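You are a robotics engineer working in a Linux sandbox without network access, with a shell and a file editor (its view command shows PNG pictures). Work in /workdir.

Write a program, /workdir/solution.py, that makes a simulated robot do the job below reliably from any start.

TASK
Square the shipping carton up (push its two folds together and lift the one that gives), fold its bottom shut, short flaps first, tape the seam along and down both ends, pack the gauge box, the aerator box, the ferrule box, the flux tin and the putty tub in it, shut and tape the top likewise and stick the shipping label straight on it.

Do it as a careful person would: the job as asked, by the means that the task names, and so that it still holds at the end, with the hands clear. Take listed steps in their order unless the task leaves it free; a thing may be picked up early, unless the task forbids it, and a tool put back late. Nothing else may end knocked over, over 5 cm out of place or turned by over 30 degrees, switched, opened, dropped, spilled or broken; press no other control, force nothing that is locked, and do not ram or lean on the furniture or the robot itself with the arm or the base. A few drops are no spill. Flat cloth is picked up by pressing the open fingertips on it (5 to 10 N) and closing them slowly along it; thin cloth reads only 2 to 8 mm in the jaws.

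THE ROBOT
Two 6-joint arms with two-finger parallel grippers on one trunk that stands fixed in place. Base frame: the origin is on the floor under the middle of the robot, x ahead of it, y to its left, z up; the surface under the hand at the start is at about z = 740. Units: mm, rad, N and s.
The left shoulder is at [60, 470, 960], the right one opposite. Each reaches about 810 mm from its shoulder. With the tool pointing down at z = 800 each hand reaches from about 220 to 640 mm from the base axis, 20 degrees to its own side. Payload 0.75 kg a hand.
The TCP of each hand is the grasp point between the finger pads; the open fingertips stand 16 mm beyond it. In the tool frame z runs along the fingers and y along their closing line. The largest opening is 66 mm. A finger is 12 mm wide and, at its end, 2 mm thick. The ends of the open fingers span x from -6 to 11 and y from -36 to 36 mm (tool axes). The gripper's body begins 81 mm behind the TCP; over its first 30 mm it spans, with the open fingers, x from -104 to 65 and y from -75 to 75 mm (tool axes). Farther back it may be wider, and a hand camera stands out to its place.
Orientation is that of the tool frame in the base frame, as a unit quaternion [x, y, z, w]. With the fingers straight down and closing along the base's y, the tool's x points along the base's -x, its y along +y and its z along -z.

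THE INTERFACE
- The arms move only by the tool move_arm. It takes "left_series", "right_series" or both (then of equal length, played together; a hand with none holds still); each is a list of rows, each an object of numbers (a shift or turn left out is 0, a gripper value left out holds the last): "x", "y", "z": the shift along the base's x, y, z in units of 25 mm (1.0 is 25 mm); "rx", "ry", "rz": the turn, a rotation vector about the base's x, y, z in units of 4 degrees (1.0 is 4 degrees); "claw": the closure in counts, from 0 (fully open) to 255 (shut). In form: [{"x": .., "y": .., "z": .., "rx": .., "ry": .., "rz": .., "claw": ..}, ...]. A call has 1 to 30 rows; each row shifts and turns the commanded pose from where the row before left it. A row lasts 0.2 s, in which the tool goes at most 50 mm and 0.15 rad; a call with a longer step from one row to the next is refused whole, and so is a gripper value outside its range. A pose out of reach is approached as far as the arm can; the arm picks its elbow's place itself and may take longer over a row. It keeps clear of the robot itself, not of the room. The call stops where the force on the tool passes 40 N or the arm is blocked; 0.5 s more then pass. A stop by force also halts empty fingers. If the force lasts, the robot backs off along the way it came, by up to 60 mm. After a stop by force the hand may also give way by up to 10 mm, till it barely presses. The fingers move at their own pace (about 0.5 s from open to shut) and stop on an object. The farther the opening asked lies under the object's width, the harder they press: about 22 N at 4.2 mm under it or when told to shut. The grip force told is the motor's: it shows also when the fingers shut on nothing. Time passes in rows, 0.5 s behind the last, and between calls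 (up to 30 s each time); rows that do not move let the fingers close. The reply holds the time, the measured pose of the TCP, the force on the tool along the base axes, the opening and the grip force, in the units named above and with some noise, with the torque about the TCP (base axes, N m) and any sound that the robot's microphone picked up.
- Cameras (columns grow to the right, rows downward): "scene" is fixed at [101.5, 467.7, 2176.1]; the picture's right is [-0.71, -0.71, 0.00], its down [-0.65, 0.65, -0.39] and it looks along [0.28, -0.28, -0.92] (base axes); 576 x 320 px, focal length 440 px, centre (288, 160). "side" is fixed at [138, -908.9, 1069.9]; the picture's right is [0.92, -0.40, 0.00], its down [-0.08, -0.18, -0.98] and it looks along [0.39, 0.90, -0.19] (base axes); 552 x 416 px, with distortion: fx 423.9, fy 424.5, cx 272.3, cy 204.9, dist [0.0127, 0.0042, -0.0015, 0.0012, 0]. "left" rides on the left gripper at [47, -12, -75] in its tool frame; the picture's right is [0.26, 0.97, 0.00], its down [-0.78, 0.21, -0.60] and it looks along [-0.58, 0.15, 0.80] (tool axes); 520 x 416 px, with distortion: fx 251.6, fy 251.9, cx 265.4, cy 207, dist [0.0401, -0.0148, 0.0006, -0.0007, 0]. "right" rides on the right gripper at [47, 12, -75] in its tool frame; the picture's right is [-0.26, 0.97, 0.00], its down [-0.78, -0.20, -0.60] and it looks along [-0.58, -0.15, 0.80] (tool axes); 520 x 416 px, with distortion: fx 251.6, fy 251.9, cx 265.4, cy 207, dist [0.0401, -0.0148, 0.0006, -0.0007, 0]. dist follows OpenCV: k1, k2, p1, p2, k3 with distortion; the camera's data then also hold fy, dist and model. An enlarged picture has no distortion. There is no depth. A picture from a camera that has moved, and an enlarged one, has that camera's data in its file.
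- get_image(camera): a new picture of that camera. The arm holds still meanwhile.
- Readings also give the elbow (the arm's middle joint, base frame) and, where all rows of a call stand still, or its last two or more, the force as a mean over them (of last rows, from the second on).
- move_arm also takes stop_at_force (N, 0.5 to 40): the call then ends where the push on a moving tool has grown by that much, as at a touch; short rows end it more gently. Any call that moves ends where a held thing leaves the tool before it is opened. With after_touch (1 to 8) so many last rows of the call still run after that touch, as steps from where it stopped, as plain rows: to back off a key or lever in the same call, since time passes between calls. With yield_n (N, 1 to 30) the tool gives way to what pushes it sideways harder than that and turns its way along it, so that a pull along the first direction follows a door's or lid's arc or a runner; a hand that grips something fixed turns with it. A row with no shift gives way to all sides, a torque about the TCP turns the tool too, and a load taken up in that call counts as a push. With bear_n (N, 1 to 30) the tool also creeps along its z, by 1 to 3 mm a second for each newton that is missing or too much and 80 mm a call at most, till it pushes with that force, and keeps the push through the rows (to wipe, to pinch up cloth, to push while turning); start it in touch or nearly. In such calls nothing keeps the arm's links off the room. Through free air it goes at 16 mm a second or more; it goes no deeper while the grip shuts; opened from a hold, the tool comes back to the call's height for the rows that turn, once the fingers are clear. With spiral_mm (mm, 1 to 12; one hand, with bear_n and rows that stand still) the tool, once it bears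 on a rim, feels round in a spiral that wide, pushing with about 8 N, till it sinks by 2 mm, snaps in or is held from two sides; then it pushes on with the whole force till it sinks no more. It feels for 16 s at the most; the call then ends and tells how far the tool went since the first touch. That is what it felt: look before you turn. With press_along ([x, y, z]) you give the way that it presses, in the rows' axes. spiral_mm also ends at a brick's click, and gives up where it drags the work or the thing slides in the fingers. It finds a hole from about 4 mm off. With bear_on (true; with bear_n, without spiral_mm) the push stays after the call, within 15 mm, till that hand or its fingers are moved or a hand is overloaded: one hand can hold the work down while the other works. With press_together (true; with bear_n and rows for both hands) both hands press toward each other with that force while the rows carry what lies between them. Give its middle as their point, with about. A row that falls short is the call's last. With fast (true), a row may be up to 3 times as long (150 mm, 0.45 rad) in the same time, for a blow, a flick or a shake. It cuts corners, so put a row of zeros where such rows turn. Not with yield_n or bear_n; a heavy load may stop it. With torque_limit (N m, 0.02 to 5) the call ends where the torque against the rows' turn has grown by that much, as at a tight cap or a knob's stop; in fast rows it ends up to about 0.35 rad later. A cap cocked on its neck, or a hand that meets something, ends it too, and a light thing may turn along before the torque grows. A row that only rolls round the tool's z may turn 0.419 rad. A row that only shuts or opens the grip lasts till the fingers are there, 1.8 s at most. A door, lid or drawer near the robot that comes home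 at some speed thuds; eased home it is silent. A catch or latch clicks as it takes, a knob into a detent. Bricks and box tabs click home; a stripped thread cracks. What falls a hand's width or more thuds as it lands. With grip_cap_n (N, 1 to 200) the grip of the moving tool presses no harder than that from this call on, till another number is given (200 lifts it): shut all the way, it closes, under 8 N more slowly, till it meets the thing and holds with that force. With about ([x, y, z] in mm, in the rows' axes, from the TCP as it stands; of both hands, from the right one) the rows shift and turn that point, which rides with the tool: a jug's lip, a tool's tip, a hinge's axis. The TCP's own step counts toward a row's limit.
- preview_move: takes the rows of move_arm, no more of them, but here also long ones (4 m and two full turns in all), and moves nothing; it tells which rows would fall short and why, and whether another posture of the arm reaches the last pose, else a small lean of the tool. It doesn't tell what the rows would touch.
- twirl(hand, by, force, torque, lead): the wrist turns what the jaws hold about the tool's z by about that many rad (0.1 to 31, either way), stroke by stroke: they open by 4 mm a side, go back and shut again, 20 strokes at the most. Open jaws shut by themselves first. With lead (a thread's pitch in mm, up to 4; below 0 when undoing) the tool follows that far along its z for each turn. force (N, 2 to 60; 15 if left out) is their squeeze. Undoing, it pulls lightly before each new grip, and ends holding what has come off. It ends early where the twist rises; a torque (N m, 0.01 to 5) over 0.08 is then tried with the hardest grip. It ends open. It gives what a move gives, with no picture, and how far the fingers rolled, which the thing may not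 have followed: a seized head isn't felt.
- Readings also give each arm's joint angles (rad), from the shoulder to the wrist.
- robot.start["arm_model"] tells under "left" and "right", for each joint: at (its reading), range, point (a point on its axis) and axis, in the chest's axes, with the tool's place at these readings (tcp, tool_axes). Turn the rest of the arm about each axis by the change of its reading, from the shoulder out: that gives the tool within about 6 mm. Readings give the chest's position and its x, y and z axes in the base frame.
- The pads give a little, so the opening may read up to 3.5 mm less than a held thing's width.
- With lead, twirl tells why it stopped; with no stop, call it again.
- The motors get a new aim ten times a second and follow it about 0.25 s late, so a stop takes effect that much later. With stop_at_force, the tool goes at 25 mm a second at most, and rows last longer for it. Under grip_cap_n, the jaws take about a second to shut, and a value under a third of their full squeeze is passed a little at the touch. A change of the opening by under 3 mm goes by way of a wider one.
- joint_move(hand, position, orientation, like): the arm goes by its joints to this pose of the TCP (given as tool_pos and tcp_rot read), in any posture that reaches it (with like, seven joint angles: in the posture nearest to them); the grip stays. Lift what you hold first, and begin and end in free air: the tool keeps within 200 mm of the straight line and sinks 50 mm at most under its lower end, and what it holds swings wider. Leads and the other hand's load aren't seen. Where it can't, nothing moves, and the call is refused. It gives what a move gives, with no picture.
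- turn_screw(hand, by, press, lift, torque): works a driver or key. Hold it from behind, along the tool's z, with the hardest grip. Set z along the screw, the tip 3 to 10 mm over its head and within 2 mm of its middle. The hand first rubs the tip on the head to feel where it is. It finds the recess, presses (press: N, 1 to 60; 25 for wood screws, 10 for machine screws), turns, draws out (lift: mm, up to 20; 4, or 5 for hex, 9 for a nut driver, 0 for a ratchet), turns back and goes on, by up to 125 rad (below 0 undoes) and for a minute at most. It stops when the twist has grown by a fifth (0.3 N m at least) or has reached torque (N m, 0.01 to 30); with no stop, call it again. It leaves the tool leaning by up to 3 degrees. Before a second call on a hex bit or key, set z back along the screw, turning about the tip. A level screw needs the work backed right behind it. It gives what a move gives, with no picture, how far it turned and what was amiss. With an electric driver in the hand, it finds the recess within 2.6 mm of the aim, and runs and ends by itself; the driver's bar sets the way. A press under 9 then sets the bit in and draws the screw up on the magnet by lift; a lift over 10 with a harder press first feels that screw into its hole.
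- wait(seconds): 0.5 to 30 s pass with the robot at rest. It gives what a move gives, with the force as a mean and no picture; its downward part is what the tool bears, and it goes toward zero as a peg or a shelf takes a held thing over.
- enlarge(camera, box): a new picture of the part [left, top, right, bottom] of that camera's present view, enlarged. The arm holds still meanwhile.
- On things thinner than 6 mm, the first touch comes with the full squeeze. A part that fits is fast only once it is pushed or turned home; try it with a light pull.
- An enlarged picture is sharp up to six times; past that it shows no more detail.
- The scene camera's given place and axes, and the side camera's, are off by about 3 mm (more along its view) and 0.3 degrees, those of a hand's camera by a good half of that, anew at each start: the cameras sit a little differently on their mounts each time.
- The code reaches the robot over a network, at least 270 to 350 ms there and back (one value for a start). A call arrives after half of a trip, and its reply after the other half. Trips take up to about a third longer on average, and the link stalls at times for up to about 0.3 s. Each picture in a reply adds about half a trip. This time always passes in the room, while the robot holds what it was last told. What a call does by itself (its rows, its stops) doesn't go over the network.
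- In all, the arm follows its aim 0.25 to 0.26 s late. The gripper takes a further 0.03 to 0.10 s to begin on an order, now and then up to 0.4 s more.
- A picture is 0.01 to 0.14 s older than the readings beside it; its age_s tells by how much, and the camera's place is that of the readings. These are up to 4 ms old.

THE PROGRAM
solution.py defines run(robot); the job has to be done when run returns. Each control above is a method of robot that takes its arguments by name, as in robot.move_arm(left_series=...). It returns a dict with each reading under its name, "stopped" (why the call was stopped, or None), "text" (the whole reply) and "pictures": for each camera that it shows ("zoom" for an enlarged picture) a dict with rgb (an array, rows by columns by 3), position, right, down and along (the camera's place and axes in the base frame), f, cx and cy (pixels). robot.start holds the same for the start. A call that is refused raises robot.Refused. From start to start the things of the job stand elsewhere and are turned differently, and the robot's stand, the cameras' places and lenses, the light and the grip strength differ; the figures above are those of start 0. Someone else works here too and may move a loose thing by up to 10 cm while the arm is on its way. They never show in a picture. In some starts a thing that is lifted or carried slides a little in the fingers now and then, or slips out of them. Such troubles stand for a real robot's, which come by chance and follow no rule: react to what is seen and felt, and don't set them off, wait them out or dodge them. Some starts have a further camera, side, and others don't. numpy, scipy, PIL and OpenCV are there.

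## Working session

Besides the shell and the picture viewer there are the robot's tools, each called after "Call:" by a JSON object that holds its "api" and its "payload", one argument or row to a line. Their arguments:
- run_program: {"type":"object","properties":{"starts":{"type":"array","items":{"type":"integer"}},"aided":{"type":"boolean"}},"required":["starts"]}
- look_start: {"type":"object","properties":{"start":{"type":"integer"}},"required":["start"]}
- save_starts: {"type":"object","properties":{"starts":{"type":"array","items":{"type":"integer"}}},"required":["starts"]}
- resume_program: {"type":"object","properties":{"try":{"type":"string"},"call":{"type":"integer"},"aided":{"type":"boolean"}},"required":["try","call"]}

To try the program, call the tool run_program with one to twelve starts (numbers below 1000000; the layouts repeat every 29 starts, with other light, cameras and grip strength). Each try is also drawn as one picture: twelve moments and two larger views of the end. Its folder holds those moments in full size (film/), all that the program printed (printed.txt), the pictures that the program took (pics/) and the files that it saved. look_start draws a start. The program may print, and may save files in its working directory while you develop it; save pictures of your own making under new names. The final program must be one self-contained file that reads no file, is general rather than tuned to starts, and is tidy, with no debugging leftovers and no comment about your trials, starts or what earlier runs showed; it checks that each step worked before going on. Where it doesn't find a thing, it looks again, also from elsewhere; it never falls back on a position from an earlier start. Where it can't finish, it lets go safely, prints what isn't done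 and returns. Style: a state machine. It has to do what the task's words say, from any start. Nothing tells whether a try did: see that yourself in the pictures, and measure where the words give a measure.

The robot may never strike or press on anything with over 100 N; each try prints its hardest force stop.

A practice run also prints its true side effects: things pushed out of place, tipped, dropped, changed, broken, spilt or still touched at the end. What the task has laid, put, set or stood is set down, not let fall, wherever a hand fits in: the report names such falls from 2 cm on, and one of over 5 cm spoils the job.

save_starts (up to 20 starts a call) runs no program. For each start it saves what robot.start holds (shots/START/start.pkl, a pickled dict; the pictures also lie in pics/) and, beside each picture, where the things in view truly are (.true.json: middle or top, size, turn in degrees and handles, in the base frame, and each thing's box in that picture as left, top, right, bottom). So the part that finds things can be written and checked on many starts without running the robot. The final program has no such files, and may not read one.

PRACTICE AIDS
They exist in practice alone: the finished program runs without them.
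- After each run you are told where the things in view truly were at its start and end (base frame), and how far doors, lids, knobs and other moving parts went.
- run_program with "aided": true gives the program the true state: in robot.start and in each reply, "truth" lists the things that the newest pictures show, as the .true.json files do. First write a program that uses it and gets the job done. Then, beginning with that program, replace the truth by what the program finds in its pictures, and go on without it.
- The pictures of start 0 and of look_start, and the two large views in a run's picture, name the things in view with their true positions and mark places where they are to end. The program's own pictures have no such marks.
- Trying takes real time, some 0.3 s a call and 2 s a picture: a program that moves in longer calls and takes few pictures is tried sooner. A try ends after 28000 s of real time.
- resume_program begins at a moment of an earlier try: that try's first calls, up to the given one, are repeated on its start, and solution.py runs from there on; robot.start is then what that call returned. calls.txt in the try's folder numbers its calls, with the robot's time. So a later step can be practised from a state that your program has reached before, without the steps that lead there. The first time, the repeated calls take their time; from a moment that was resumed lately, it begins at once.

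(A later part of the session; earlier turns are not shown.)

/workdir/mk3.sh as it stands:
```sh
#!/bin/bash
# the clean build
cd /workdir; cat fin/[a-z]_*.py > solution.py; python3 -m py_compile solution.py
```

Call:
{"api": "run_program", "payload": {
  "starts": [235,260,254,248,256,217,206,231],
  "aided": true
}}

```text
start 235: the program ran to its end; ended at 549 s after 240 calls; force stops 0; side effects: none; picture: runs/077_start235/film.png
truly, at the start (base frame, mm): shipping carton middle [452.0, 60.0, 742.0], turned -105.0 degrees; gauge box middle [454.0, 269.0, 758.0], turned -134.0 degrees; shipping carton inside top [409.0, 72.0, 828.0], turned -105.0 degrees; aerator box middle [305.0, 434.0, 755.0], turned 174.0 degrees; ferrule box middle [653.0, 153.0, 754.0], turned 51.0 degrees; flux tin middle [407.0, 416.0, 752.0], turned 152.0 degrees; putty tub middle [514.0, 388.0, 759.0], turned 75.0 degrees; shipping label middle [682.0, -294.0, 815.0], turned -99.0 degrees; shipping carton back bottom flap middle [318.0, -80.0, 752.0], turned to 0.0 degrees (shut 90.0, open 0.0); shipping carton right bottom flap middle [313.0, -115.0, 745.0], turned to -0.0 degrees (shut 90.0, open 0.0); shipping carton front bottom flap middle [361.0, 84.0, 742.0], turned to 0.0 degrees (shut 90.0, open 0.0); shipping carton back wall middle [409.0, -104.0, 752.0], turned to 178.0 degrees (shut 90.0, open 0.0); shipping carton left bottom flap middle [374.0, 117.0, 749.0], turned to 0.0 degrees (shut 90.0, open 0.0); shipping carton left wall middle [461.0, 94.0, 749.0], turned to 2.0 degrees (shut 90.0, open 0.0); shipping carton back top flap middle [500.0, -128.0, 752.0], turned to 0.0 degrees (shut 90.0, open 0.0); shipping carton front top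 flap middle [543.0, 37.0, 742.0], turned to 0.0 degrees (shut 90.0, open 0.0)
truly, at the end (base frame, mm): shipping carton middle [365.0, -177.0, 876.0], turned -28.0 degrees; gauge box middle [308.0, 339.0, 758.0], turned -89.0 degrees; shipping carton inside top [406.0, -101.0, 921.0], turned -28.0 degrees; aerator box middle [305.0, 434.0, 755.0], turned 174.0 degrees; ferrule box middle [397.0, 343.0, 754.0], turned 1.0 degrees; flux tin middle [407.0, 416.0, 752.0], turned 152.0 degrees; putty tub middle [514.0, 388.0, 759.0], turned 75.0 degrees; shipping label middle [678.0, -296.0, 815.0], turned -100.0 degrees; shipping carton front bottom flap middle [365.0, -177.0, 970.0], turned to 0.6 degrees (shut 90.0, open 0.0); red tape gun middle [444.0, -391.0, 769.0], turned 10.0 degrees; shipping carton front top flap middle [366.0, -177.0, 783.0], turned to 0.9 degrees (shut 90.0, open 0.0); shipping carton left bottom flap middle [294.0, -40.0, 966.0], turned to -6.0 degrees (shut 90.0, open 0.0); shipping carton right bottom flap middle [513.0, -158.0, 966.0], turned to -0.8 degrees (shut 90.0, open 0.0); shipping carton left wall middle [298.0, -42.0, 876.0], turned to 90.7 degrees (shut 90.0, open 0.0); shipping carton right wall middle [513.0, -158.0, 876.0], turned to 90.7 degrees (shut 90.0, open 0.0); shipping carton left top flap middle [298.0, -42.0, 787.0], turned to 0.1 degrees (shut 90.0, open 0.0)
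truly, parts that move: shipping carton back bottom flap turns from 90 (shut) to 0 (open) degrees: 0 at the start, 0 to 0 on the way, 0 at the end; shipping carton right bottom flap turns from 90 (shut) to 0 (open) degrees: -0 at the start, -13.6 to -0 on the way, -0.8 at the end; shipping carton front bottom flap turns from 90 (shut) to 0 (open) degrees: 0 at the start, 0 to 0.6 on the way, 0.6 at the end; shipping carton back wall turns from 90 (shut) to 0 (open) degrees: 178 at the start, 45 to 178 on the way, 89.3 at the end; shipping carton left bottom flap turns from 90 (shut) to 0 (open) degrees: 0 at the start, -18.4 to 0.1 on the way, -6 at the end; shipping carton left wall turns from 90 (shut) to 0 (open) degrees: 2 at the start, 2 to 135 on the way, 90.7 at the end; shipping carton back top flap turns from 90 (shut) to 0 (open) degrees: 0 at the start, 0 to 0 on the way, 0 at the end; shipping carton front top flap turns from 90 (shut) to 0 (open) degrees: 0 at the start, 0 to 1.2 on the way, 0.9 at the end
Not done: folding its bottom
Not done: taping its bottom
Not done: packing the five items
Not done: folding its top
Not done: taping its top
Not done: sticking the label on

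start 260: the program ran to its end; ended at 608 s after 262 calls; force stops 0; side effects: none; picture: runs/077_start260/film.png
truly, at the start (base frame, mm): shipping carton middle [448.0, 68.0, 742.0], turned -83.0 degrees; gauge box middle [402.0, 351.0, 758.0], turned 15.0 degrees; shipping carton inside top [403.0, 63.0, 828.0], turned -83.0 degrees; aerator box middle [570.0, 261.0, 755.0], turned 76.0 degrees; ferrule box middle [585.0, 484.0, 754.0], turned 163.0 degrees; flux tin middle [614.0, 121.0, 752.0], turned 121.0 degrees; putty tub middle [282.0, 434.0, 759.0], turned -155.0 degrees; shipping label middle [674.0, -283.0, 815.0], turned -72.0 degrees; shipping carton back bottom flap middle [376.0, -112.0, 752.0], turned to 0.0 degrees (shut 90.0, open 0.0); shipping carton front bottom flap middle [354.0, 56.0, 742.0], turned to 0.0 degrees (shut 90.0, open 0.0); shipping carton left bottom flap middle [354.0, 92.0, 749.0], turned to 0.0 degrees (shut 90.0, open 0.0); shipping carton left wall middle [443.0, 103.0, 749.0], turned to 2.0 degrees (shut 90.0, open 0.0); shipping carton back wall middle [469.0, -100.0, 752.0], turned to 178.0 degrees (shut 90.0, open 0.0); shipping carton left top flap middle [532.0, 115.0, 749.0], turned to 0.0 degrees (shut 90.0, open 0.0); shipping carton front top flap middle [541.0, 80.0, 742.0], turned to 0.0 degrees (shut 90.0, open 0.0); shipping carton back top flap middle [562.0, -88.0, 752.0], turned to 0.0 degrees (shut 90.0, open 0.0)
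truly, at the end (base frame, mm): shipping carton middle [365.0, -172.0, 876.0], turned -28.0 degrees; gauge box middle [402.0, 351.0, 758.0], turned 15.0 degrees; shipping carton inside top [407.0, -96.0, 921.0], turned -28.0 degrees; aerator box middle [287.0, 515.0, 755.0], turned 90.0 degrees; ferrule box middle [585.0, 484.0, 754.0], turned 163.0 degrees; flux tin middle [282.0, 361.0, 752.0], turned -149.0 degrees; putty tub middle [282.0, 434.0, 759.0], turned -155.0 degrees; shipping label middle [679.0, -287.0, 815.0], turned -73.0 degrees; shipping carton front bottom flap middle [365.0, -172.0, 970.0], turned to 0.5 degrees (shut 90.0, open 0.0); red tape gun middle [444.0, -391.0, 769.0], turned 10.0 degrees; shipping carton front top flap middle [366.0, -171.0, 783.0], turned to 1.3 degrees (shut 90.0, open 0.0); shipping carton left bottom flap middle [296.0, -36.0, 966.0], turned to -5.5 degrees (shut 90.0, open 0.0); shipping carton right bottom flap middle [515.0, -155.0, 966.0], turned to -1.5 degrees (shut 90.0, open 0.0); shipping carton left wall middle [300.0, -38.0, 876.0], turned to 89.6 degrees (shut 90.0, open 0.0); shipping carton right wall middle [514.0, -154.0, 876.0], turned to 89.6 degrees (shut 90.0, open 0.0); shipping carton left top flap middle [300.0, -38.0, 787.0], turned to 0.1 degrees (shut 90.0, open 0.0)
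truly, parts that move: shipping carton back bottom flap turns from 90 (shut) to 0 (open) degrees: 0 at the start, 0 to 0 on the way, 0 at the end; shipping carton front bottom flap turns from 90 (shut) to 0 (open) degrees: 0 at the start, 0 to 0.5 on the way, 0.5 at the end; shipping carton left bottom flap turns from 90 (shut) to 0 (open) degrees: 0 at the start, -19 to 0.1 on the way, -5.5 at the end; shipping carton left wall turns from 90 (shut) to 0 (open) degrees: 2 at the start, 2 to 135 on the way, 89.6 at the end; shipping carton back wall turns from 90 (shut) to 0 (open) degrees: 178 at the start, 45 to 178 on the way, 90.4 at the end; shipping carton left top flap turns from 90 (shut) to 0 (open) degrees: 0 at the start, 0 to 0.1 on the way, 0.1 at the end; shipping carton front top flap turns from 90 (shut) to 0 (open) degrees: 0 at the start, 0 to 1.3 on the way, 1.3 at the end; shipping carton back top flap turns from 90 (shut) to 0 (open) degrees: 0 at the start, 0 to 0.2 on the way, 0.2 at the end
Not done: folding its bottom
Not done: taping its bottom
Not done: packing the five items
Not done: folding its top
Not done: taping its top
Not done: sticking the label on

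start 254: the program ran to its end; ended at 658 s after 292 calls; force stops 2, the hardest at 40 N; side effects: none; picture: runs/077_start254/film.png
truly, at the start (base frame, mm): shipping carton middle [425.0, 100.0, 742.0], turned -87.0 degrees; gauge box middle [403.0, 311.0, 758.0], turned -20.0 degrees; shipping carton inside top [380.0, 98.0, 828.0], turned -87.0 degrees; aerator box middle [434.0, 407.0, 755.0], turned -100.0 degrees; ferrule box middle [317.0, 434.0, 754.0], turned -66.0 degrees; flux tin middle [612.0, 287.0, 752.0], turned -71.0 degrees; putty tub middle [663.0, 99.0, 759.0], turned -145.0 degrees; shipping label middle [667.0, -279.0, 815.0], turned -98.0 degrees; shipping carton back bottom flap middle [339.0, -74.0, 752.0], turned to 0.0 degrees (shut 90.0, open 0.0); shipping carton right bottom flap middle [344.0, -109.0, 745.0], turned to -0.0 degrees (shut 90.0, open 0.0); shipping carton back wall middle [433.0, -70.0, 752.0], turned to 178.0 degrees (shut 90.0, open 0.0); shipping carton front bottom flap middle [331.0, 95.0, 742.0], turned to 0.0 degrees (shut 90.0, open 0.0); shipping carton left bottom flap middle [333.0, 131.0, 749.0], turned to 0.0 degrees (shut 90.0, open 0.0); shipping carton right wall middle [434.0, -105.0, 745.0], turned to 2.0 degrees (shut 90.0, open 0.0); shipping carton left wall middle [423.0, 135.0, 749.0], turned to 2.0 degrees (shut 90.0, open 0.0); shipping carton back top flap middle [526.0, -66.0, 752.0], turned to 0.0 degrees (shut 90.0, open 0.0)
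truly, at the end (base frame, mm): shipping carton middle [361.0, -172.0, 876.0], turned -29.0 degrees; gauge box middle [315.0, 327.0, 758.0], turned -90.0 degrees; shipping carton inside top [403.0, -96.0, 921.0], turned -29.0 degrees; aerator box middle [434.0, 407.0, 755.0], turned -100.0 degrees; ferrule box middle [317.0, 434.0, 754.0], turned -66.0 degrees; flux tin middle [397.0, 331.0, 752.0], turned 19.0 degrees; putty tub middle [505.0, 467.0, 759.0], turned -55.0 degrees; shipping label middle [652.0, -279.0, 814.0], turned -98.0 degrees; shipping carton front bottom flap middle [362.0, -172.0, 970.0], turned to 1.0 degrees (shut 90.0, open 0.0); red tape gun middle [444.0, -391.0, 769.0], turned 10.0 degrees; shipping carton front top flap middle [362.0, -171.0, 783.0], turned to 1.1 degrees (shut 90.0, open 0.0); shipping carton left bottom flap middle [292.0, -34.0, 966.0], turned to -5.9 degrees (shut 90.0, open 0.0); shipping carton right bottom flap middle [510.0, -155.0, 966.0], turned to -0.9 degrees (shut 90.0, open 0.0); shipping carton left wall middle [296.0, -36.0, 876.0], turned to 90.6 degrees (shut 90.0, open 0.0); shipping carton right wall middle [509.0, -155.0, 876.0], turned to 90.6 degrees (shut 90.0, open 0.0); shipping carton left top flap middle [296.0, -36.0, 787.0], turned to -0.1 degrees (shut 90.0, open 0.0)
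truly, parts that move: shipping carton back bottom flap turns from 90 (shut) to 0 (open) degrees: 0 at the start, 0 to 0.2 on the way, 0.2 at the end; shipping carton right bottom flap turns from 90 (shut) to 0 (open) degrees: -0 at the start, -12.7 to -0 on the way, -0.9 at the end; shipping carton back wall turns from 90 (shut) to 0 (open) degrees: 178 at the start, 46.5 to 178 on the way, 89.4 at the end; shipping carton front bottom flap turns from 90 (shut) to 0 (open) degrees: 0 at the start, 0 to 1 on the way, 1 at the end; shipping carton left bottom flap turns from 90 (shut) to 0 (open) degrees: 0 at the start, -18.1 to 0.3 on the way, -5.9 at the end; shipping carton right wall turns from 90 (shut) to 0 (open) degrees: 2 at the start, 2 to 133.5 on the way, 90.6 at the end; shipping carton left wall turns from 90 (shut) to 0 (open) degrees: 2 at the start, 2 to 133.5 on the way, 90.6 at the end; shipping carton back top flap turns from 90 (shut) to 0 (open) degrees: 0 at the start, 0 to 0.8 on the way, 0.8 at the end
clear: the fingers missed the gauge box
Not done: folding its bottom
Not done: taping its bottom
Not done: packing the five items
Not done: folding its top
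Not done: taping its top
Not done: sticking the label on

start 248: the program ran to its end; ended at 624 s after 266 calls; force stops 0; side effects: none; picture: runs/077_start248/film.png
truly, at the start (base frame, mm): shipping carton middle [425.0, 85.0, 742.0], turned -90.0 degrees; gauge box middle [422.0, 314.0, 758.0], turned -143.0 degrees; shipping carton inside top [380.0, 85.0, 828.0], turned -90.0 degrees; aerator box middle [537.0, 458.0, 755.0], turned 135.0 degrees; ferrule box middle [648.0, 235.0, 754.0], turned 143.0 degrees; flux tin middle [658.0, 333.0, 752.0], turned 55.0 degrees; putty tub middle [618.0, 110.0, 759.0], turned -19.0 degrees; shipping label middle [645.0, -275.0, 815.0], turned -90.0 degrees; shipping carton back bottom flap middle [331.0, -85.0, 752.0], turned to 0.0 degrees (shut 90.0, open 0.0); shipping carton back wall middle [425.0, -85.0, 752.0], turned to 178.0 degrees (shut 90.0, open 0.0); shipping carton front bottom flap middle [331.0, 85.0, 742.0], turned to 0.0 degrees (shut 90.0, open 0.0); shipping carton back top flap middle [519.0, -85.0, 752.0], turned to 0.0 degrees (shut 90.0, open 0.0); shipping carton left bottom flap middle [335.0, 120.0, 749.0], turned to 0.0 degrees (shut 90.0, open 0.0); shipping carton left wall middle [425.0, 120.0, 749.0], turned to 2.0 degrees (shut 90.0, open 0.0); shipping carton front top flap middle [519.0, 85.0, 742.0], turned to 0.0 degrees (shut 90.0, open 0.0); shipping carton left top flap middle [515.0, 120.0, 749.0], turned to 0.0 degrees (shut 90.0, open 0.0)
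truly, at the end (base frame, mm): shipping carton middle [361.0, -177.0, 876.0], turned -27.0 degrees; gauge box middle [422.0, 314.0, 758.0], turned -143.0 degrees; shipping carton inside top [401.0, -99.0, 921.0], turned -27.0 degrees; aerator box middle [537.0, 458.0, 755.0], turned 135.0 degrees; ferrule box middle [328.0, 392.0, 754.0], turned 90.0 degrees; flux tin middle [330.0, 488.0, 752.0], turned 145.0 degrees; putty tub middle [403.0, 440.0, 759.0], turned 70.0 degrees; shipping label middle [644.0, -276.0, 815.0], turned -90.0 degrees; shipping carton front bottom flap middle [361.0, -176.0, 970.0], turned to 0.4 degrees (shut 90.0, open 0.0); shipping carton front top flap middle [361.0, -176.0, 783.0], turned to 0.2 degrees (shut 90.0, open 0.0); red tape gun middle [444.0, -391.0, 769.0], turned 10.0 degrees; shipping carton left bottom flap middle [289.0, -42.0, 966.0], turned to -6.4 degrees (shut 90.0, open 0.0); shipping carton left wall middle [293.0, -44.0, 876.0], turned to 89.3 degrees (shut 90.0, open 0.0); shipping carton right bottom flap middle [511.0, -156.0, 966.0], turned to -0.9 degrees (shut 90.0, open 0.0); shipping carton right wall middle [510.0, -155.0, 876.0], turned to 89.3 degrees (shut 90.0, open 0.0); shipping carton left top flap middle [293.0, -44.0, 787.0], turned to 0.0 degrees (shut 90.0, open 0.0)
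truly, parts that move: shipping carton back bottom flap turns from 90 (shut) to 0 (open) degrees: 0 at the start, 0 to 0.3 on the way, 0.3 at the end; shipping carton back wall turns from 90 (shut) to 0 (open) degrees: 178 at the start, 45 to 178 on the way, 90.7 at the end; shipping carton front bottom flap turns from 90 (shut) to 0 (open) degrees: 0 at the start, 0 to 0.4 on the way, 0.4 at the end; shipping carton back top flap turns from 90 (shut) to 0 (open) degrees: 0 at the start, 0 to 0.4 on the way, 0.4 at the end; shipping carton left bottom flap turns from 90 (shut) to 0 (open) degrees: 0 at the start, -19.3 to 0.4 on the way, -6.4 at the end; shipping carton left wall turns from 90 (shut) to 0 (open) degrees: 2 at the start, 2 to 135 on the way, 89.3 at the end; shipping carton front top flap turns from 90 (shut) to 0 (open) degrees: 0 at the start, 0 to 0.4 on the way, 0.2 at the end; shipping carton left top flap turns from 90 (shut) to 0 (open) degrees: 0 at the start, 0 to 0.1 on the way, 0 at the end
Not done: folding its bottom
Not done: taping its bottom
Not done: packing the five items
Not done: folding its top
Not done: taping its top
Not done: sticking the label on

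start 256: the program ran to its end; ended at 618 s after 270 calls; force stops 1, the hardest at 40 N; side effects: none; picture: runs/077_start256/film.png
truly, at the start (base frame, mm): gauge box middle [338.0, 273.0, 758.0], turned -63.0 degrees; shipping carton inside top [430.0, -115.0, 828.0], turned -90.0 degrees; aerator box middle [615.0, 56.0, 755.0], turned -94.0 degrees; ferrule box middle [587.0, 252.0, 754.0], turned -86.0 degrees; flux tin middle [400.0, 158.0, 752.0], turned -120.0 degrees; putty tub middle [670.0, 161.0, 759.0], turned 61.0 degrees; shipping label middle [695.0, -475.0, 815.0], turned -90.0 degrees; shipping carton front bottom flap middle [381.0, -115.0, 742.0], turned to 0.0 degrees (shut 90.0, open 0.0); shipping carton left bottom flap middle [385.0, -80.0, 749.0], turned to 0.0 degrees (shut 90.0, open 0.0); shipping carton back bottom flap middle [381.0, -285.0, 752.0], turned to 0.0 degrees (shut 90.0, open 0.0); shipping carton left wall middle [475.0, -80.0, 749.0], turned to 2.0 degrees (shut 90.0, open 0.0); shipping carton right bottom flap middle [385.0, -320.0, 745.0], turned to -0.0 degrees (shut 90.0, open 0.0); shipping carton back wall middle [475.0, -285.0, 752.0], turned to 178.0 degrees (shut 90.0, open 0.0); shipping carton right wall middle [475.0, -320.0, 745.0], turned to 2.0 degrees (shut 90.0, open 0.0); shipping carton left top flap middle [565.0, -80.0, 749.0], turned to 0.0 degrees (shut 90.0, open 0.0); shipping carton front top flap middle [569.0, -115.0, 742.0], turned to 0.0 degrees (shut 90.0, open 0.0)
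truly, at the end (base frame, mm): shipping carton middle [366.0, -171.0, 876.0], turned -28.0 degrees; gauge box middle [336.0, 299.0, 758.0], turned -89.0 degrees; shipping carton inside top [407.0, -95.0, 921.0], turned -28.0 degrees; aerator box middle [615.0, 75.0, 755.0], turned -116.0 degrees; ferrule box middle [587.0, 252.0, 754.0], turned -86.0 degrees; flux tin middle [412.0, 305.0, 752.0], turned -30.0 degrees; putty tub middle [485.0, 298.0, 759.0], turned 151.0 degrees; shipping label middle [692.0, -481.0, 815.0], turned -90.0 degrees; shipping carton front bottom flap middle [366.0, -171.0, 970.0], turned to 0.5 degrees (shut 90.0, open 0.0); shipping carton front top flap middle [367.0, -170.0, 783.0], turned to 1.5 degrees (shut 90.0, open 0.0); shipping carton left bottom flap middle [295.0, -35.0, 966.0], turned to -6.3 degrees (shut 90.0, open 0.0); shipping carton right bottom flap middle [516.0, -153.0, 966.0], turned to -1.3 degrees (shut 90.0, open 0.0); shipping carton left wall middle [300.0, -38.0, 876.0], turned to 89.8 degrees (shut 90.0, open 0.0); shipping carton right wall middle [515.0, -152.0, 876.0], turned to 89.8 degrees (shut 90.0, open 0.0); red tape gun middle [494.0, -591.0, 769.0], turned 10.0 degrees; shipping carton left top flap middle [300.0, -37.0, 787.0], turned to -0.1 degrees (shut 90.0, open 0.0)
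truly, parts that move: shipping carton front bottom flap turns from 90 (shut) to 0 (open) degrees: 0 at the start, 0 to 0.5 on the way, 0.5 at the end; shipping carton left bottom flap turns from 90 (shut) to 0 (open) degrees: 0 at the start, -18.6 to 0.3 on the way, -6.3 at the end; shipping carton back bottom flap turns from 90 (shut) to 0 (open) degrees: 0 at the start, 0 to 0.3 on the way, 0.3 at the end; shipping carton left wall turns from 90 (shut) to 0 (open) degrees: 2 at the start, 2 to 134.8 on the way, 89.8 at the end; shipping carton right bottom flap turns from 90 (shut) to 0 (open) degrees: -0 at the start, -13.6 to -0 on the way, -1.3 at the end; shipping carton back wall turns from 90 (shut) to 0 (open) degrees: 178 at the start, 45.2 to 178 on the way, 90.2 at the end; shipping carton right wall turns from 90 (shut) to 0 (open) degrees: 2 at the start, 2 to 134.8 on the way, 89.8 at the end; shipping carton left top flap turns from 90 (shut) to 0 (open) degrees: 0 at the start, -0.1 to 0 on the way, -0.1 at the end
Not done: folding its bottom
Not done: taping its bottom
Not done: packing the five items
Not done: folding its top
Not done: taping its top
Not done: sticking the label on

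start 217: the program ran to its end; ended at 703 s after 329 calls; force stops 0; side effects: none; picture: runs/077_start217/film.png
truly, at the start (base frame, mm): shipping carton middle [439.0, -28.0, 742.0], turned -108.0 degrees; gauge box middle [635.0, 246.0, 758.0], turned -153.0 degrees; shipping carton inside top [396.0, -14.0, 828.0], turned -108.0 degrees; aerator box middle [495.0, 185.0, 755.0], turned -38.0 degrees; ferrule box middle [636.0, -88.0, 754.0], turned 3.0 degrees; flux tin middle [342.0, 251.0, 752.0], turned 134.0 degrees; putty tub middle [498.0, 357.0, 759.0], turned 68.0 degrees; shipping label middle [598.0, -273.0, 815.0], turned -105.0 degrees; shipping carton left bottom flap middle [364.0, 33.0, 749.0], turned to 0.0 degrees (shut 90.0, open 0.0); shipping carton front bottom flap middle [349.0, 0.0, 742.0], turned to 0.0 degrees (shut 90.0, open 0.0); shipping carton left wall middle [449.0, 6.0, 749.0], turned to 2.0 degrees (shut 90.0, open 0.0); red tape gun middle [444.0, -491.0, 769.0], turned 10.0 degrees; shipping carton left top flap middle [535.0, -22.0, 749.0], turned to 0.0 degrees (shut 90.0, open 0.0); shipping carton front top flap middle [528.0, -56.0, 742.0], turned to 0.0 degrees (shut 90.0, open 0.0); shipping carton back bottom flap middle [298.0, -161.0, 752.0], turned to 0.0 degrees (shut 90.0, open 0.0)
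truly, at the end (base frame, mm): shipping carton middle [365.0, -172.0, 876.0], turned -29.0 degrees; gauge box middle [419.0, 389.0, 758.0], turned -90.0 degrees; shipping carton inside top [407.0, -97.0, 921.0], turned -29.0 degrees; aerator box middle [339.0, 302.0, 755.0], turned -89.0 degrees; ferrule box middle [411.0, 292.0, 754.0], turned 90.0 degrees; flux tin middle [338.0, 392.0, 752.0], turned -136.0 degrees; putty tub middle [498.0, 357.0, 759.0], turned 68.0 degrees; shipping label middle [593.0, -273.0, 815.0], turned -105.0 degrees; shipping carton front bottom flap middle [365.0, -172.0, 970.0], turned to 0.7 degrees (shut 90.0, open 0.0); shipping carton front top flap middle [365.0, -172.0, 783.0], turned to 0.1 degrees (shut 90.0, open 0.0); red tape gun middle [444.0, -491.0, 769.0], turned 10.0 degrees; shipping carton left bottom flap middle [296.0, -35.0, 966.0], turned to -6.5 degrees (shut 90.0, open 0.0); shipping carton right bottom flap middle [515.0, -156.0, 966.0], turned to -1.5 degrees (shut 90.0, open 0.0); shipping carton left wall middle [300.0, -37.0, 876.0], turned to 89.9 degrees (shut 90.0, open 0.0); shipping carton right wall middle [514.0, -155.0, 876.0], turned to 89.9 degrees (shut 90.0, open 0.0); shipping carton left top flap middle [300.0, -37.0, 787.0], turned to 0.0 degrees (shut 90.0, open 0.0)
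truly, parts that move: shipping carton left bottom flap turns from 90 (shut) to 0 (open) degrees: 0 at the start, -18.6 to 0.3 on the way, -6.5 at the end; shipping carton front bottom flap turns from 90 (shut) to 0 (open) degrees: 0 at the start, 0 to 0.7 on the way, 0.7 at the end; shipping carton left wall turns from 90 (shut) to 0 (open) degrees: 2 at the start, 2 to 135 on the way, 89.9 at the end; shipping carton left top flap turns from 90 (shut) to 0 (open) degrees: 0 at the start, 0 to 0 on the way, 0 at the end; shipping carton front top flap turns from 90 (shut) to 0 (open) degrees: 0 at the start, 0 to 0.5 on the way, 0.1 at the end; shipping carton back bottom flap turns from 90 (shut) to 0 (open) degrees: 0 at the start, 0 to 0.1 on the way, 0.1 at the end; shipping carton right bottom flap turns from 90 (shut) to 0 (open) degrees: -0 at the start, -14.4 to -0 on the way, -1.5 at the end; shipping carton back wall turns from 90 (shut) to 0 (open) degrees: 178 at the start, 45 to 178 on the way, 90.1 at the end
clear: the fingers missed the flux tin
Not done: folding its bottom
Not done: taping its bottom
Not done: packing the five items
Not done: folding its top
Not done: taping its top
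Not done: sticking the label on

start 206: the program ran to its end; ended at 580 s after 244 calls; force stops 0; side effects: none; picture: runs/077_start206/film.png
truly, at the start (base frame, mm): shipping carton middle [452.0, 60.0, 742.0], turned -105.0 degrees; gauge box middle [454.0, 269.0, 758.0], turned -134.0 degrees; shipping carton inside top [409.0, 72.0, 828.0], turned -105.0 degrees; aerator box middle [305.0, 434.0, 755.0], turned 174.0 degrees; ferrule box middle [653.0, 153.0, 754.0], turned 51.0 degrees; flux tin middle [407.0, 416.0, 752.0], turned 152.0 degrees; putty tub middle [514.0, 388.0, 759.0], turned 75.0 degrees; shipping label middle [682.0, -294.0, 815.0], turned -99.0 degrees; shipping carton back bottom flap middle [318.0, -80.0, 752.0], turned to 0.0 degrees (shut 90.0, open 0.0); shipping carton front bottom flap middle [361.0, 84.0, 742.0], turned to 0.0 degrees (shut 90.0, open 0.0); shipping carton left bottom flap middle [374.0, 117.0, 749.0], turned to 0.0 degrees (shut 90.0, open 0.0); shipping carton back wall middle [409.0, -104.0, 752.0], turned to 178.0 degrees (shut 90.0, open 0.0); shipping carton right bottom flap middle [313.0, -115.0, 745.0], turned to -0.0 degrees (shut 90.0, open 0.0); shipping carton left wall middle [461.0, 94.0, 749.0], turned to 2.0 degrees (shut 90.0, open 0.0); shipping carton back top flap middle [500.0, -128.0, 752.0], turned to 0.0 degrees (shut 90.0, open 0.0); shipping carton front top flap middle [543.0, 37.0, 742.0], turned to 0.0 degrees (shut 90.0, open 0.0)
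truly, at the end (base frame, mm): shipping carton middle [363.0, -173.0, 876.0], turned -28.0 degrees; gauge box middle [308.0, 340.0, 758.0], turned -90.0 degrees; shipping carton inside top [403.0, -96.0, 921.0], turned -28.0 degrees; aerator box middle [305.0, 434.0, 755.0], turned 174.0 degrees; ferrule box middle [397.0, 341.0, 754.0], turned 0.0 degrees; flux tin middle [407.0, 416.0, 752.0], turned 152.0 degrees; putty tub middle [514.0, 388.0, 759.0], turned 75.0 degrees; shipping label middle [666.0, -294.0, 813.0], turned -99.0 degrees; shipping carton front bottom flap middle [363.0, -173.0, 970.0], turned to 0.6 degrees (shut 90.0, open 0.0); red tape gun middle [444.0, -391.0, 769.0], turned 10.0 degrees; shipping carton front top flap middle [363.0, -173.0, 783.0], turned to 0.8 degrees (shut 90.0, open 0.0); shipping carton left bottom flap middle [292.0, -37.0, 966.0], turned to -5.2 degrees (shut 90.0, open 0.0); shipping carton left wall middle [296.0, -39.0, 876.0], turned to 89.9 degrees (shut 90.0, open 0.0); shipping carton right bottom flap middle [512.0, -154.0, 966.0], turned to -1.1 degrees (shut 90.0, open 0.0); shipping carton right wall middle [511.0, -153.0, 876.0], turned to 89.9 degrees (shut 90.0, open 0.0); shipping carton left top flap middle [296.0, -39.0, 787.0], turned to -0.0 degrees (shut 90.0, open 0.0)
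truly, parts that move: shipping carton back bottom flap turns from 90 (shut) to 0 (open) degrees: 0 at the start, 0 to 0.2 on the way, 0.2 at the end; shipping carton front bottom flap turns from 90 (shut) to 0 (open) degrees: 0 at the start, 0 to 0.6 on the way, 0.6 at the end; shipping carton left bottom flap turns from 90 (shut) to 0 (open) degrees: 0 at the start, -17.4 to 0 on the way, -5.2 at the end; shipping carton back wall turns from 90 (shut) to 0 (open) degrees: 178 at the start, 45 to 178 on the way, 90.1 at the end; shipping carton right bottom flap turns from 90 (shut) to 0 (open) degrees: -0 at the start, -12.2 to -0 on the way, -1.1 at the end; shipping carton left wall turns from 90 (shut) to 0 (open) degrees: 2 at the start, 2 to 135 on the way, 89.9 at the end; shipping carton back top flap turns from 90 (shut) to 0 (open) degrees: 0 at the start, 0 to 0.8 on the way, 0.8 at the end; shipping carton front top flap turns from 90 (shut) to 0 (open) degrees: 0 at the start, 0 to 0.8 on the way, 0.8 at the end
Not done: folding its bottom
Not done: taping its bottom
Not done: packing the five items
Not done: folding its top
Not done: taping its top
Not done: sticking the label on

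start 231: the program ran to its end; ended at 608 s after 260 calls; force stops 0; side effects: none; picture: runs/077_start231/film.png
truly, at the start (base frame, mm): shipping carton middle [448.0, 68.0, 742.0], turned -83.0 degrees; gauge box middle [402.0, 351.0, 758.0], turned 15.0 degrees; shipping carton inside top [403.0, 63.0, 828.0], turned -83.0 degrees; aerator box middle [570.0, 260.0, 755.0], turned 76.0 degrees; ferrule box middle [585.0, 484.0, 754.0], turned 163.0 degrees; flux tin middle [614.0, 121.0, 752.0], turned 121.0 degrees; putty tub middle [282.0, 434.0, 759.0], turned -155.0 degrees; shipping label middle [674.0, -283.0, 815.0], turned -72.0 degrees; shipping carton back bottom flap middle [376.0, -112.0, 752.0], turned to 0.0 degrees (shut 90.0, open 0.0); shipping carton front bottom flap middle [354.0, 56.0, 742.0], turned to 0.0 degrees (shut 90.0, open 0.0); shipping carton left bottom flap middle [354.0, 92.0, 749.0], turned to 0.0 degrees (shut 90.0, open 0.0); shipping carton right bottom flap middle [385.0, -147.0, 745.0], turned to -0.0 degrees (shut 90.0, open 0.0); shipping carton back wall middle [469.0, -100.0, 752.0], turned to 178.0 degrees (shut 90.0, open 0.0); shipping carton left wall middle [443.0, 103.0, 749.0], turned to 2.0 degrees (shut 90.0, open 0.0); shipping carton right wall middle [474.0, -135.0, 745.0], turned to 2.0 degrees (shut 90.0, open 0.0); shipping carton back top flap middle [562.0, -88.0, 752.0], turned to 0.0 degrees (shut 90.0, open 0.0)
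truly, at the end (base frame, mm): shipping carton middle [369.0, -173.0, 876.0], turned -28.0 degrees; gauge box middle [402.0, 351.0, 758.0], turned 15.0 degrees; shipping carton inside top [410.0, -97.0, 921.0], turned -28.0 degrees; aerator box middle [280.0, 348.0, 755.0], turned 90.0 degrees; ferrule box middle [585.0, 484.0, 754.0], turned 163.0 degrees; flux tin middle [277.0, 516.0, 752.0], turned -149.0 degrees; putty tub middle [282.0, 434.0, 759.0], turned -155.0 degrees; shipping label middle [681.0, -277.0, 815.0], turned -71.0 degrees; shipping carton front bottom flap middle [369.0, -173.0, 970.0], turned to 0.4 degrees (shut 90.0, open 0.0); red tape gun middle [444.0, -391.0, 769.0], turned 10.0 degrees; shipping carton front top flap middle [370.0, -173.0, 783.0], turned to 1.2 degrees (shut 90.0, open 0.0); shipping carton left bottom flap middle [299.0, -38.0, 966.0], turned to -5.7 degrees (shut 90.0, open 0.0); shipping carton left wall middle [302.0, -40.0, 876.0], turned to 89.6 degrees (shut 90.0, open 0.0); shipping carton right bottom flap middle [519.0, -154.0, 966.0], turned to -1.5 degrees (shut 90.0, open 0.0); shipping carton right wall middle [518.0, -153.0, 876.0], turned to 89.6 degrees (shut 90.0, open 0.0); shipping carton left top flap middle [302.0, -40.0, 787.0], turned to 0.0 degrees (shut 90.0, open 0.0)
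truly, parts that move: shipping carton back bottom flap turns from 90 (shut) to 0 (open) degrees: 0 at the start, 0 to 0 on the way, 0 at the end; shipping carton front bottom flap turns from 90 (shut) to 0 (open) degrees: 0 at the start, 0 to 0.4 on the way, 0.4 at the end; shipping carton left bottom flap turns from 90 (shut) to 0 (open) degrees: 0 at the start, -19 to 0.4 on the way, -5.7 at the end; shipping carton right bottom flap turns from 90 (shut) to 0 (open) degrees: -0 at the start, -14.3 to -0 on the way, -1.5 at the end; shipping carton back wall turns from 90 (shut) to 0 (open) degrees: 178 at the start, 45 to 178 on the way, 90.4 at the end; shipping carton left wall turns from 90 (shut) to 0 (open) degrees: 2 at the start, 2 to 135 on the way, 89.6 at the end; shipping carton right wall turns from 90 (shut) to 0 (open) degrees: 2 at the start, 2 to 135 on the way, 89.6 at the end; shipping carton back top flap turns from 90 (shut) to 0 (open) degrees: 0 at the start, 0 to 0 on the way, 0 at the end
Not done: folding its bottom
Not done: taping its bottom
Not done: packing the five items
Not done: folding its top
Not done: taping its top
Not done: sticking the label on
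```

```bash
cd /workdir; ./mk3.sh; for r in runs/077_*; do echo "== $r"; grep -n -E "RESULT (sight|held|mark)|TROUBLE|!! stopped|reach|## (stand|square|slide) >" $r/log.txt | sed "s/'name': 'shipping label', //; s/array//g; s/'size.*}//" | cut -c1-170; done
```

```text
== runs/077_start206
168:## RESULT sight (([ 690.6, -294.4,  814.7]), -9.1) scene [ 688.7 -295.3   -9.2] q5 0.59
185:## RESULT held {'centre': [569.0, -274.0, 889.0],  [ 555. -272.  915.]
307:## slide > square cpu1m166 15:05 [459, 60, -105, 3] lw=2 [[452.0, 60.0, 742.0], -105.0, 0]
371:## square > square cpu0m166 15:07 [466, 86, -105, 20] lw=22 [[458.0, 76.0, 742.0], -105.0, 0]
420:   !! stopped in row 6 (right hand): the held thing left the tool; the commanded pose is now the measured one
427:## square > square cpu0m166 15:09 [470, 94, -105, 87] lw=94 [[458.0, 86.0, 742.0], -104.0, 0]
437:## square > stand cpu0m166 15:09 [465, 86, -104, 94] lw=94 [[458.0, 86.0, 742.0], -104.0, 0]
443:## RESULT mark [464.  87. 912.] -104 -0.01
444:## RESULT mark [455.  20. 912.] -90 0.22
445:## RESULT mark [435. -20. 912.] -90 0.22
446:## RESULT mark [425.  50. 912.] -90 0.19
447:## RESULT mark [464.  87. 912.] -104 -0.01
474:## stand > stand cpu2m166 15:10 [455, 20, -90, 94] lw=89 [[447.0, 22.0, 742.0], -90.0, 0]
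484:## RESULT mark [453.   6. 912.] -90 0.22
522:## stand > place cpu1m166 15:11 [380, -30, -90, 88, -5, -5, 0, 0] lb=-5 lw=90 rb=-1 [[286.0, -26.0, 876.0], -91.0, 90]
== runs/077_start217
179:## RESULT sight (([ 598.6, -272.5,  813.9]), -14.9) scene [ 597.3 -271.8  -14.7] q5 0.83
196:## RESULT held {'centre': [485.0, -243.0, 888.0],  [ 464. -236.  914.]
253:## TROUBLE clear the fingers missed the flux tin lw=2 [[439.0, -28.0, 742.0], -108.0, 0]
492:## slide > slide cpu1m170 15:08 [465, 5, -104, 2] lw=2 [[464.0, 1.0, 742.0], -104.0, 0]
502:## slide > square cpu0m170 15:08 [464, 2, -104, 2] lw=2 [[464.0, 1.0, 742.0], -104.0, 0]
562:## square > square cpu0m170 15:10 [470, 26, -104, 20] lw=22 [[470.0, 18.0, 742.0], -104.0, 0]
612:   !! stopped in row 7 (right hand): the held thing left the tool; the commanded pose is now the measured one
619:## square > square cpu0m170 15:12 [475, 40, -104, 87] lw=94 [[475.0, 31.0, 742.0], -104.0, 0]
625:## square > stand cpu0m170 15:12 [476, 33, -103, 94] lw=94 [[475.0, 31.0, 742.0], -104.0, 0]
631:## RESULT mark [476.  33. 912.] -103 0.21
632:## RESULT mark [455.  20. 912.] -90 0.22
633:## RESULT mark [435. -20. 912.] -90 0.22
634:## RESULT mark [425.  50. 912.] -90 0.18
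635:## RESULT mark [476.  33. 912.] -103 0.21
663:## stand > stand cpu2m170 15:13 [455, 20, -90, 94] lw=89 [[456.0, 21.0, 742.0], -90.0, 0]
669:## RESULT mark [456.  23. 912.] -90 0.22
707:## stand > place cpu1m170 15:14 [380, -30, -90, 88, -5, -5, 0, 0] lb=-7 lw=88 rb=-1 [[293.0, -30.0, 876.0], -88.0, 90]
== runs/077_start231
177:## RESULT sight (([ 668.1, -287.6,  818. ]), 17.9) scene [ 673.9 -286.1   17.8] q5 -0.25
194:## RESULT held {'centre': [570.0, -317.0, 885.0],  [ 538. -330.  919.]
338:## slide > slide cpu2m171 15:06 [465, 35, -104, 3] lw=2 [[463.0, 35.0, 742.0], -103.0, 0]
348:## slide > square cpu1m171 15:06 [464, 36, -104, 4] lw=2 [[463.0, 35.0, 742.0], -103.0, 0]
408:## square > square cpu0m171 15:08 [470, 61, -104, 20] lw=20 [[465.0, 52.0, 742.0], -103.0, 0]
432:   !! stopped in row 2 (right hand): the held thing left the tool; the commanded pose is now the measured one
454:   !! stopped in row 5 (right hand): the held thing left the tool; the commanded pose is now the measured one
466:   !! stopped in row 8 (right hand): the held thing left the tool; the commanded pose is now the measured one
473:## square > square cpu0m171 15:10 [470, 70, -104, 87] lw=94 [[472.0, 63.0, 742.0], -102.0, 0]
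479:## square > stand cpu0m171 15:10 [473, 63, -103, 94] lw=94 [[472.0, 63.0, 742.0], -102.0, 0]
485:## RESULT mark [473.  62. 912.] -103 0.13
486:## RESULT mark [455.  20. 912.] -90 0.23
487:## RESULT mark [435. -20. 912.] -90 0.23
488:## RESULT mark [425.  50. 912.] -90 0.17
489:## RESULT mark [473.  62. 912.] -103 0.13
516:## stand > stand cpu2m171 15:11 [455, 20, -90, 94] lw=89 [[453.0, 21.0, 742.0], -90.0, 0]
522:## RESULT mark [454.  21. 912.] -90 0.22
560:## stand > place cpu1m171 15:12 [380, -30, -90, 88, -5, -5, 0, 0] lb=-6 lw=88 rb=-1 [[293.0, -28.0, 876.0], -89.0, 90]
== runs/077_start235
166:## RESULT sight (([ 685.7, -292.2,  812. ]), -9.3) scene [ 683.5 -291.6   -9.4] q5 0.61
183:## RESULT held {'centre': [571.0, -278.0, 885.0],  [ 550. -269.  911.]
303:## slide > square cpu1m167 15:05 [457, 62, -105, 2] lw=2 [[452.0, 60.0, 742.0], -105.0, 0]
365:## square > square cpu0m167 15:06 [462, 82, -105, 20] lw=25 [[456.0, 78.0, 742.0], -105.0, 0]
412:   !! stopped in row 9 (right hand): the held thing left the tool; the commanded pose is now the measured one
419:## square > square cpu0m167 15:08 [465, 94, -105, 87] lw=94 [[455.0, 85.0, 742.0], -106.0, 0]
425:## square > stand cpu0m167 15:08 [459, 84, -106, 95] lw=94 [[455.0, 85.0, 742.0], -106.0, 0]
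431:## RESULT mark [459.  84. 912.] -106 -0.02
432:## RESULT mark [455.  20. 912.] -90 0.22
433:## RESULT mark [435. -20. 912.] -90 0.22
434:## RESULT mark [425.  50. 912.] -90 0.15
435:## RESULT mark [459.  84. 912.] -106 -0.02
462:## stand > stand cpu2m167 15:09 [455, 20, -90, 95] lw=87 [[448.0, 24.0, 742.0], -90.0, 0]
468:## RESULT mark [452.  23. 912.] -90 0.22
506:## stand > place cpu1m167 15:10 [380, -30, -90, 88, -5, -5, 0, 0] lb=-6 lw=90 rb=-1 [[284.0, -27.0, 876.0], -91.0, 90]
== runs/077_start248
170:## RESULT sight (([ 650.6, -273.2,  814.8]), -0.4) scene [ 651.8 -273.4   -0.4] q5 0.5
185:## RESULT held {'centre': [534.0, -278.0, 887.0],  [ 514. -275.  916.]
350:## slide > slide cpu2m174 15:06 [465, 35, -104, 3] lw=2 [[462.0, 31.0, 742.0], -101.0, 0]
360:## slide > square cpu1m174 15:06 [470, 35, -101, 3] lw=2 [[462.0, 31.0, 742.0], -101.0, 0]
422:## square > square cpu0m174 15:08 [474, 58, -101, 20] lw=22 [[463.0, 46.0, 742.0], -102.0, 0]
474:   !! stopped in row 7 (right hand): the held thing left the tool; the commanded pose is now the measured one
481:## square > square cpu0m174 15:10 [474, 65, -102, 87] lw=94 [[469.0, 58.0, 742.0], -100.0, 0]
487:## square > stand cpu0m174 15:10 [479, 73, -100, 90] lw=94 [[469.0, 58.0, 742.0], -100.0, 0]
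493:## RESULT mark [477.  61. 912.] -101 0.24
494:## RESULT mark [455.  20. 912.] -90 0.23
495:## RESULT mark [435. -20. 912.] -90 0.23
496:## RESULT mark [425.  50. 912.] -90 0.18
497:## RESULT mark [477.  61. 912.] -101 0.24
525:## stand > stand cpu2m174 15:11 [455, 20, -90, 94] lw=94 [[448.0, 7.0, 742.0], -90.0, 0]
531:## RESULT mark [455.  10. 912.] -90 0.22
571:## stand > place cpu1m174 15:12 [380, -30, -90, 88, -5, -5, 0, 0] lb=-7 lw=90 [[286.0, -34.0, 876.0], -90.0, 90]
== runs/077_start254
168:## RESULT sight (([ 672.4, -278.8,  812.3]), -8.0) scene [ 671.7 -277.8   -8. ] q5 0.62
185:## RESULT held {'centre': [555.0, -262.0, 886.0],  [ 537. -259.  913.]
248:## TROUBLE clear the fingers missed the gauge box lw=2 [[425.0, 100.0, 742.0], -87.0, 0]
412:## slide > slide cpu2m174 15:07 [465, 35, -104, 2] lw=2 [[462.0, 35.0, 742.0], -103.0, 0]
422:## slide > square cpu1m174 15:07 [466, 34, -103, 3] lw=2 [[462.0, 35.0, 742.0], -103.0, 0]
480:## square > square cpu0m174 15:09 [471, 55, -103, 20] lw=22 [[467.0, 52.0, 742.0], -103.0, 0]
507:   !! stopped in row 7 (right hand): the held thing left the tool; the commanded pose is now the measured one
530:   !! stopped in row 2 (right hand): the force on the tool passed its limit at 40 N (the readings are from after the stop); the commanded pose is now the measured one
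534:   !! stopped in row 18 (right hand): the held thing left the tool; the commanded pose is now the measured one
547:   !! stopped in row 11 (right hand): the force on the tool passed its limit at 40 N (the readings are from after the stop); the commanded pose is now the measured on
552:## square > square cpu0m174 15:11 [478, 85, -103, 87] lw=90 [[489.0, 59.0, 742.0], -99.0, 0]
558:## square > stand cpu0m174 15:11 [493, 59, -99, 89] lw=90 [[489.0, 59.0, 742.0], -99.0, 0]
564:## RESULT mark [493.  59. 912.] -99 0.14
565:## RESULT mark [455.  20. 912.] -90 0.23
566:## RESULT mark [435. -20. 912.] -90 0.23
567:## RESULT mark [425.  50. 912.] -90 0.22
568:## RESULT mark [493.  59. 912.] -99 0.14
595:## stand > stand cpu1m174 15:12 [455, 20, -90, 89] fb=1 lw=89 [[452.0, 24.0, 742.0], -90.0, 0]
601:## RESULT mark [455.  24. 912.] -90 0.22
640:## stand > place cpu1m174 15:13 [380, -30, -90, 88, -5, -5, 0, 0] fb=1 lb=-6 lw=89 rb=-1 [[286.0, -25.0, 876.0], -90.0, 90]
== runs/077_start256
176:## RESULT sight (([ 694. , -479. ,  816.1]), -0.3) scene [ 694.1 -478.3   -0.2] q5 -0.27
195:## RESULT held {'centre': [583.0, -477.0, 888.0],  [ 557. -476.  917.]
362:## slide > slide cpu1m170 15:06 [435, -40, -90, 3] lw=2 [[475.0, -115.0, 742.0], -90.0, 0]
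372:## slide > square cpu0m170 15:06 [434, -39, -90, 3] lw=2 [[475.0, -115.0, 742.0], -90.0, 0]
433:## square > square cpu0m170 15:07 [433, -16, -90, 20] lw=22 [[475.0, -115.0, 742.0], -90.0, 0]
454:   !! stopped in row 3 (right hand): the held thing left the tool; the commanded pose is now the measured one
485:   !! stopped in row 5 (right hand): the held thing left the tool; the commanded pose is now the measured one
489:   !! stopped in row 5 (right hand): the force on the tool passed its limit at 40 N (the readings are from after the stop); the commanded pose is now the measured one
494:## square > square cpu0m170 15:09 [440, -9, -90, 87] lw=92 [[439.0, -21.0, 742.0], -90.0, 0]
500:## square > stand cpu0m170 15:09 [447, -29, -84, 92] lw=92 [[439.0, -21.0, 742.0], -90.0, 0]
506:## RESULT mark [447. -29. 912.] -84 0.23
507:## RESULT mark [455.  20. 912.] -90 0.06
508:## RESULT mark [435. -20. 912.] -90 0.24
509:## RESULT mark [425.  50. 912.] -90 0.23
510:## RESULT mark [447. -29. 912.] -84 0.23
537:## stand > stand cpu1m170 15:10 [425, 50, -90, 92] lw=90 [[439.0, -21.0, 742.0], -90.0, 0]
543:## RESULT mark [422.  49. 912.] -90 0.22
581:## stand > place cpu1m170 15:11 [380, -30, -90, 88, -5, -5, 0, 0] lb=-6 lw=91 rb=-1 [[439.0, -21.0, 742.0], -90.0, 0]
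== runs/077_start260
170:## RESULT sight (([ 672.8, -283.5,  819.4]), 18.4) scene [ 675.8 -284.6   18.3] q5 -0.25
185:## RESULT held {'centre': [569.0, -320.0, 889.0],  [ 543. -326.  921.]
344:## slide > slide cpu2m171 15:06 [465, 35, -104, 3] lb=-1 lw=2 [[465.0, 37.0, 742.0], -103.0, 0]
354:## slide > square cpu1m171 15:06 [465, 36, -103, 3] lb=-1 lw=2 [[465.0, 37.0, 742.0], -103.0, 0]
415:## square > square cpu0m171 15:07 [471, 61, -103, 20] lw=23 [[471.0, 54.0, 742.0], -102.0, 0]
438:   !! stopped in row 2 (right hand): the held thing left the tool; the commanded pose is now the measured one
468:   !! stopped in row 7 (right hand): the held thing left the tool; the commanded pose is now the measured one
475:## square > square cpu0m171 15:09 [474, 70, -102, 87] lw=94 [[478.0, 64.0, 742.0], -101.0, 0]
481:## square > stand cpu0m171 15:09 [479, 64, -101, 94] lw=94 [[478.0, 64.0, 742.0], -101.0, 0]
487:## RESULT mark [478.  64. 912.] -101 0.19
488:## RESULT mark [455.  20. 912.] -90 0.23
489:## RESULT mark [435. -20. 912.] -90 0.23
490:## RESULT mark [425.  50. 912.] -90 0.18
491:## RESULT mark [478.  64. 912.] -101 0.19
519:## stand > stand cpu2m171 15:10 [455, 20, -90, 94] lw=89 [[455.0, 22.0, 742.0], -90.0, 0]
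525:## RESULT mark [456.  20. 912.] -90 0.22
563:## stand > place cpu1m171 15:11 [380, -30, -90, 88, -5, -5, 0, 0] lb=-6 lw=90 rb=-1 [[295.0, -29.0, 876.0], -90.0, 90]
```

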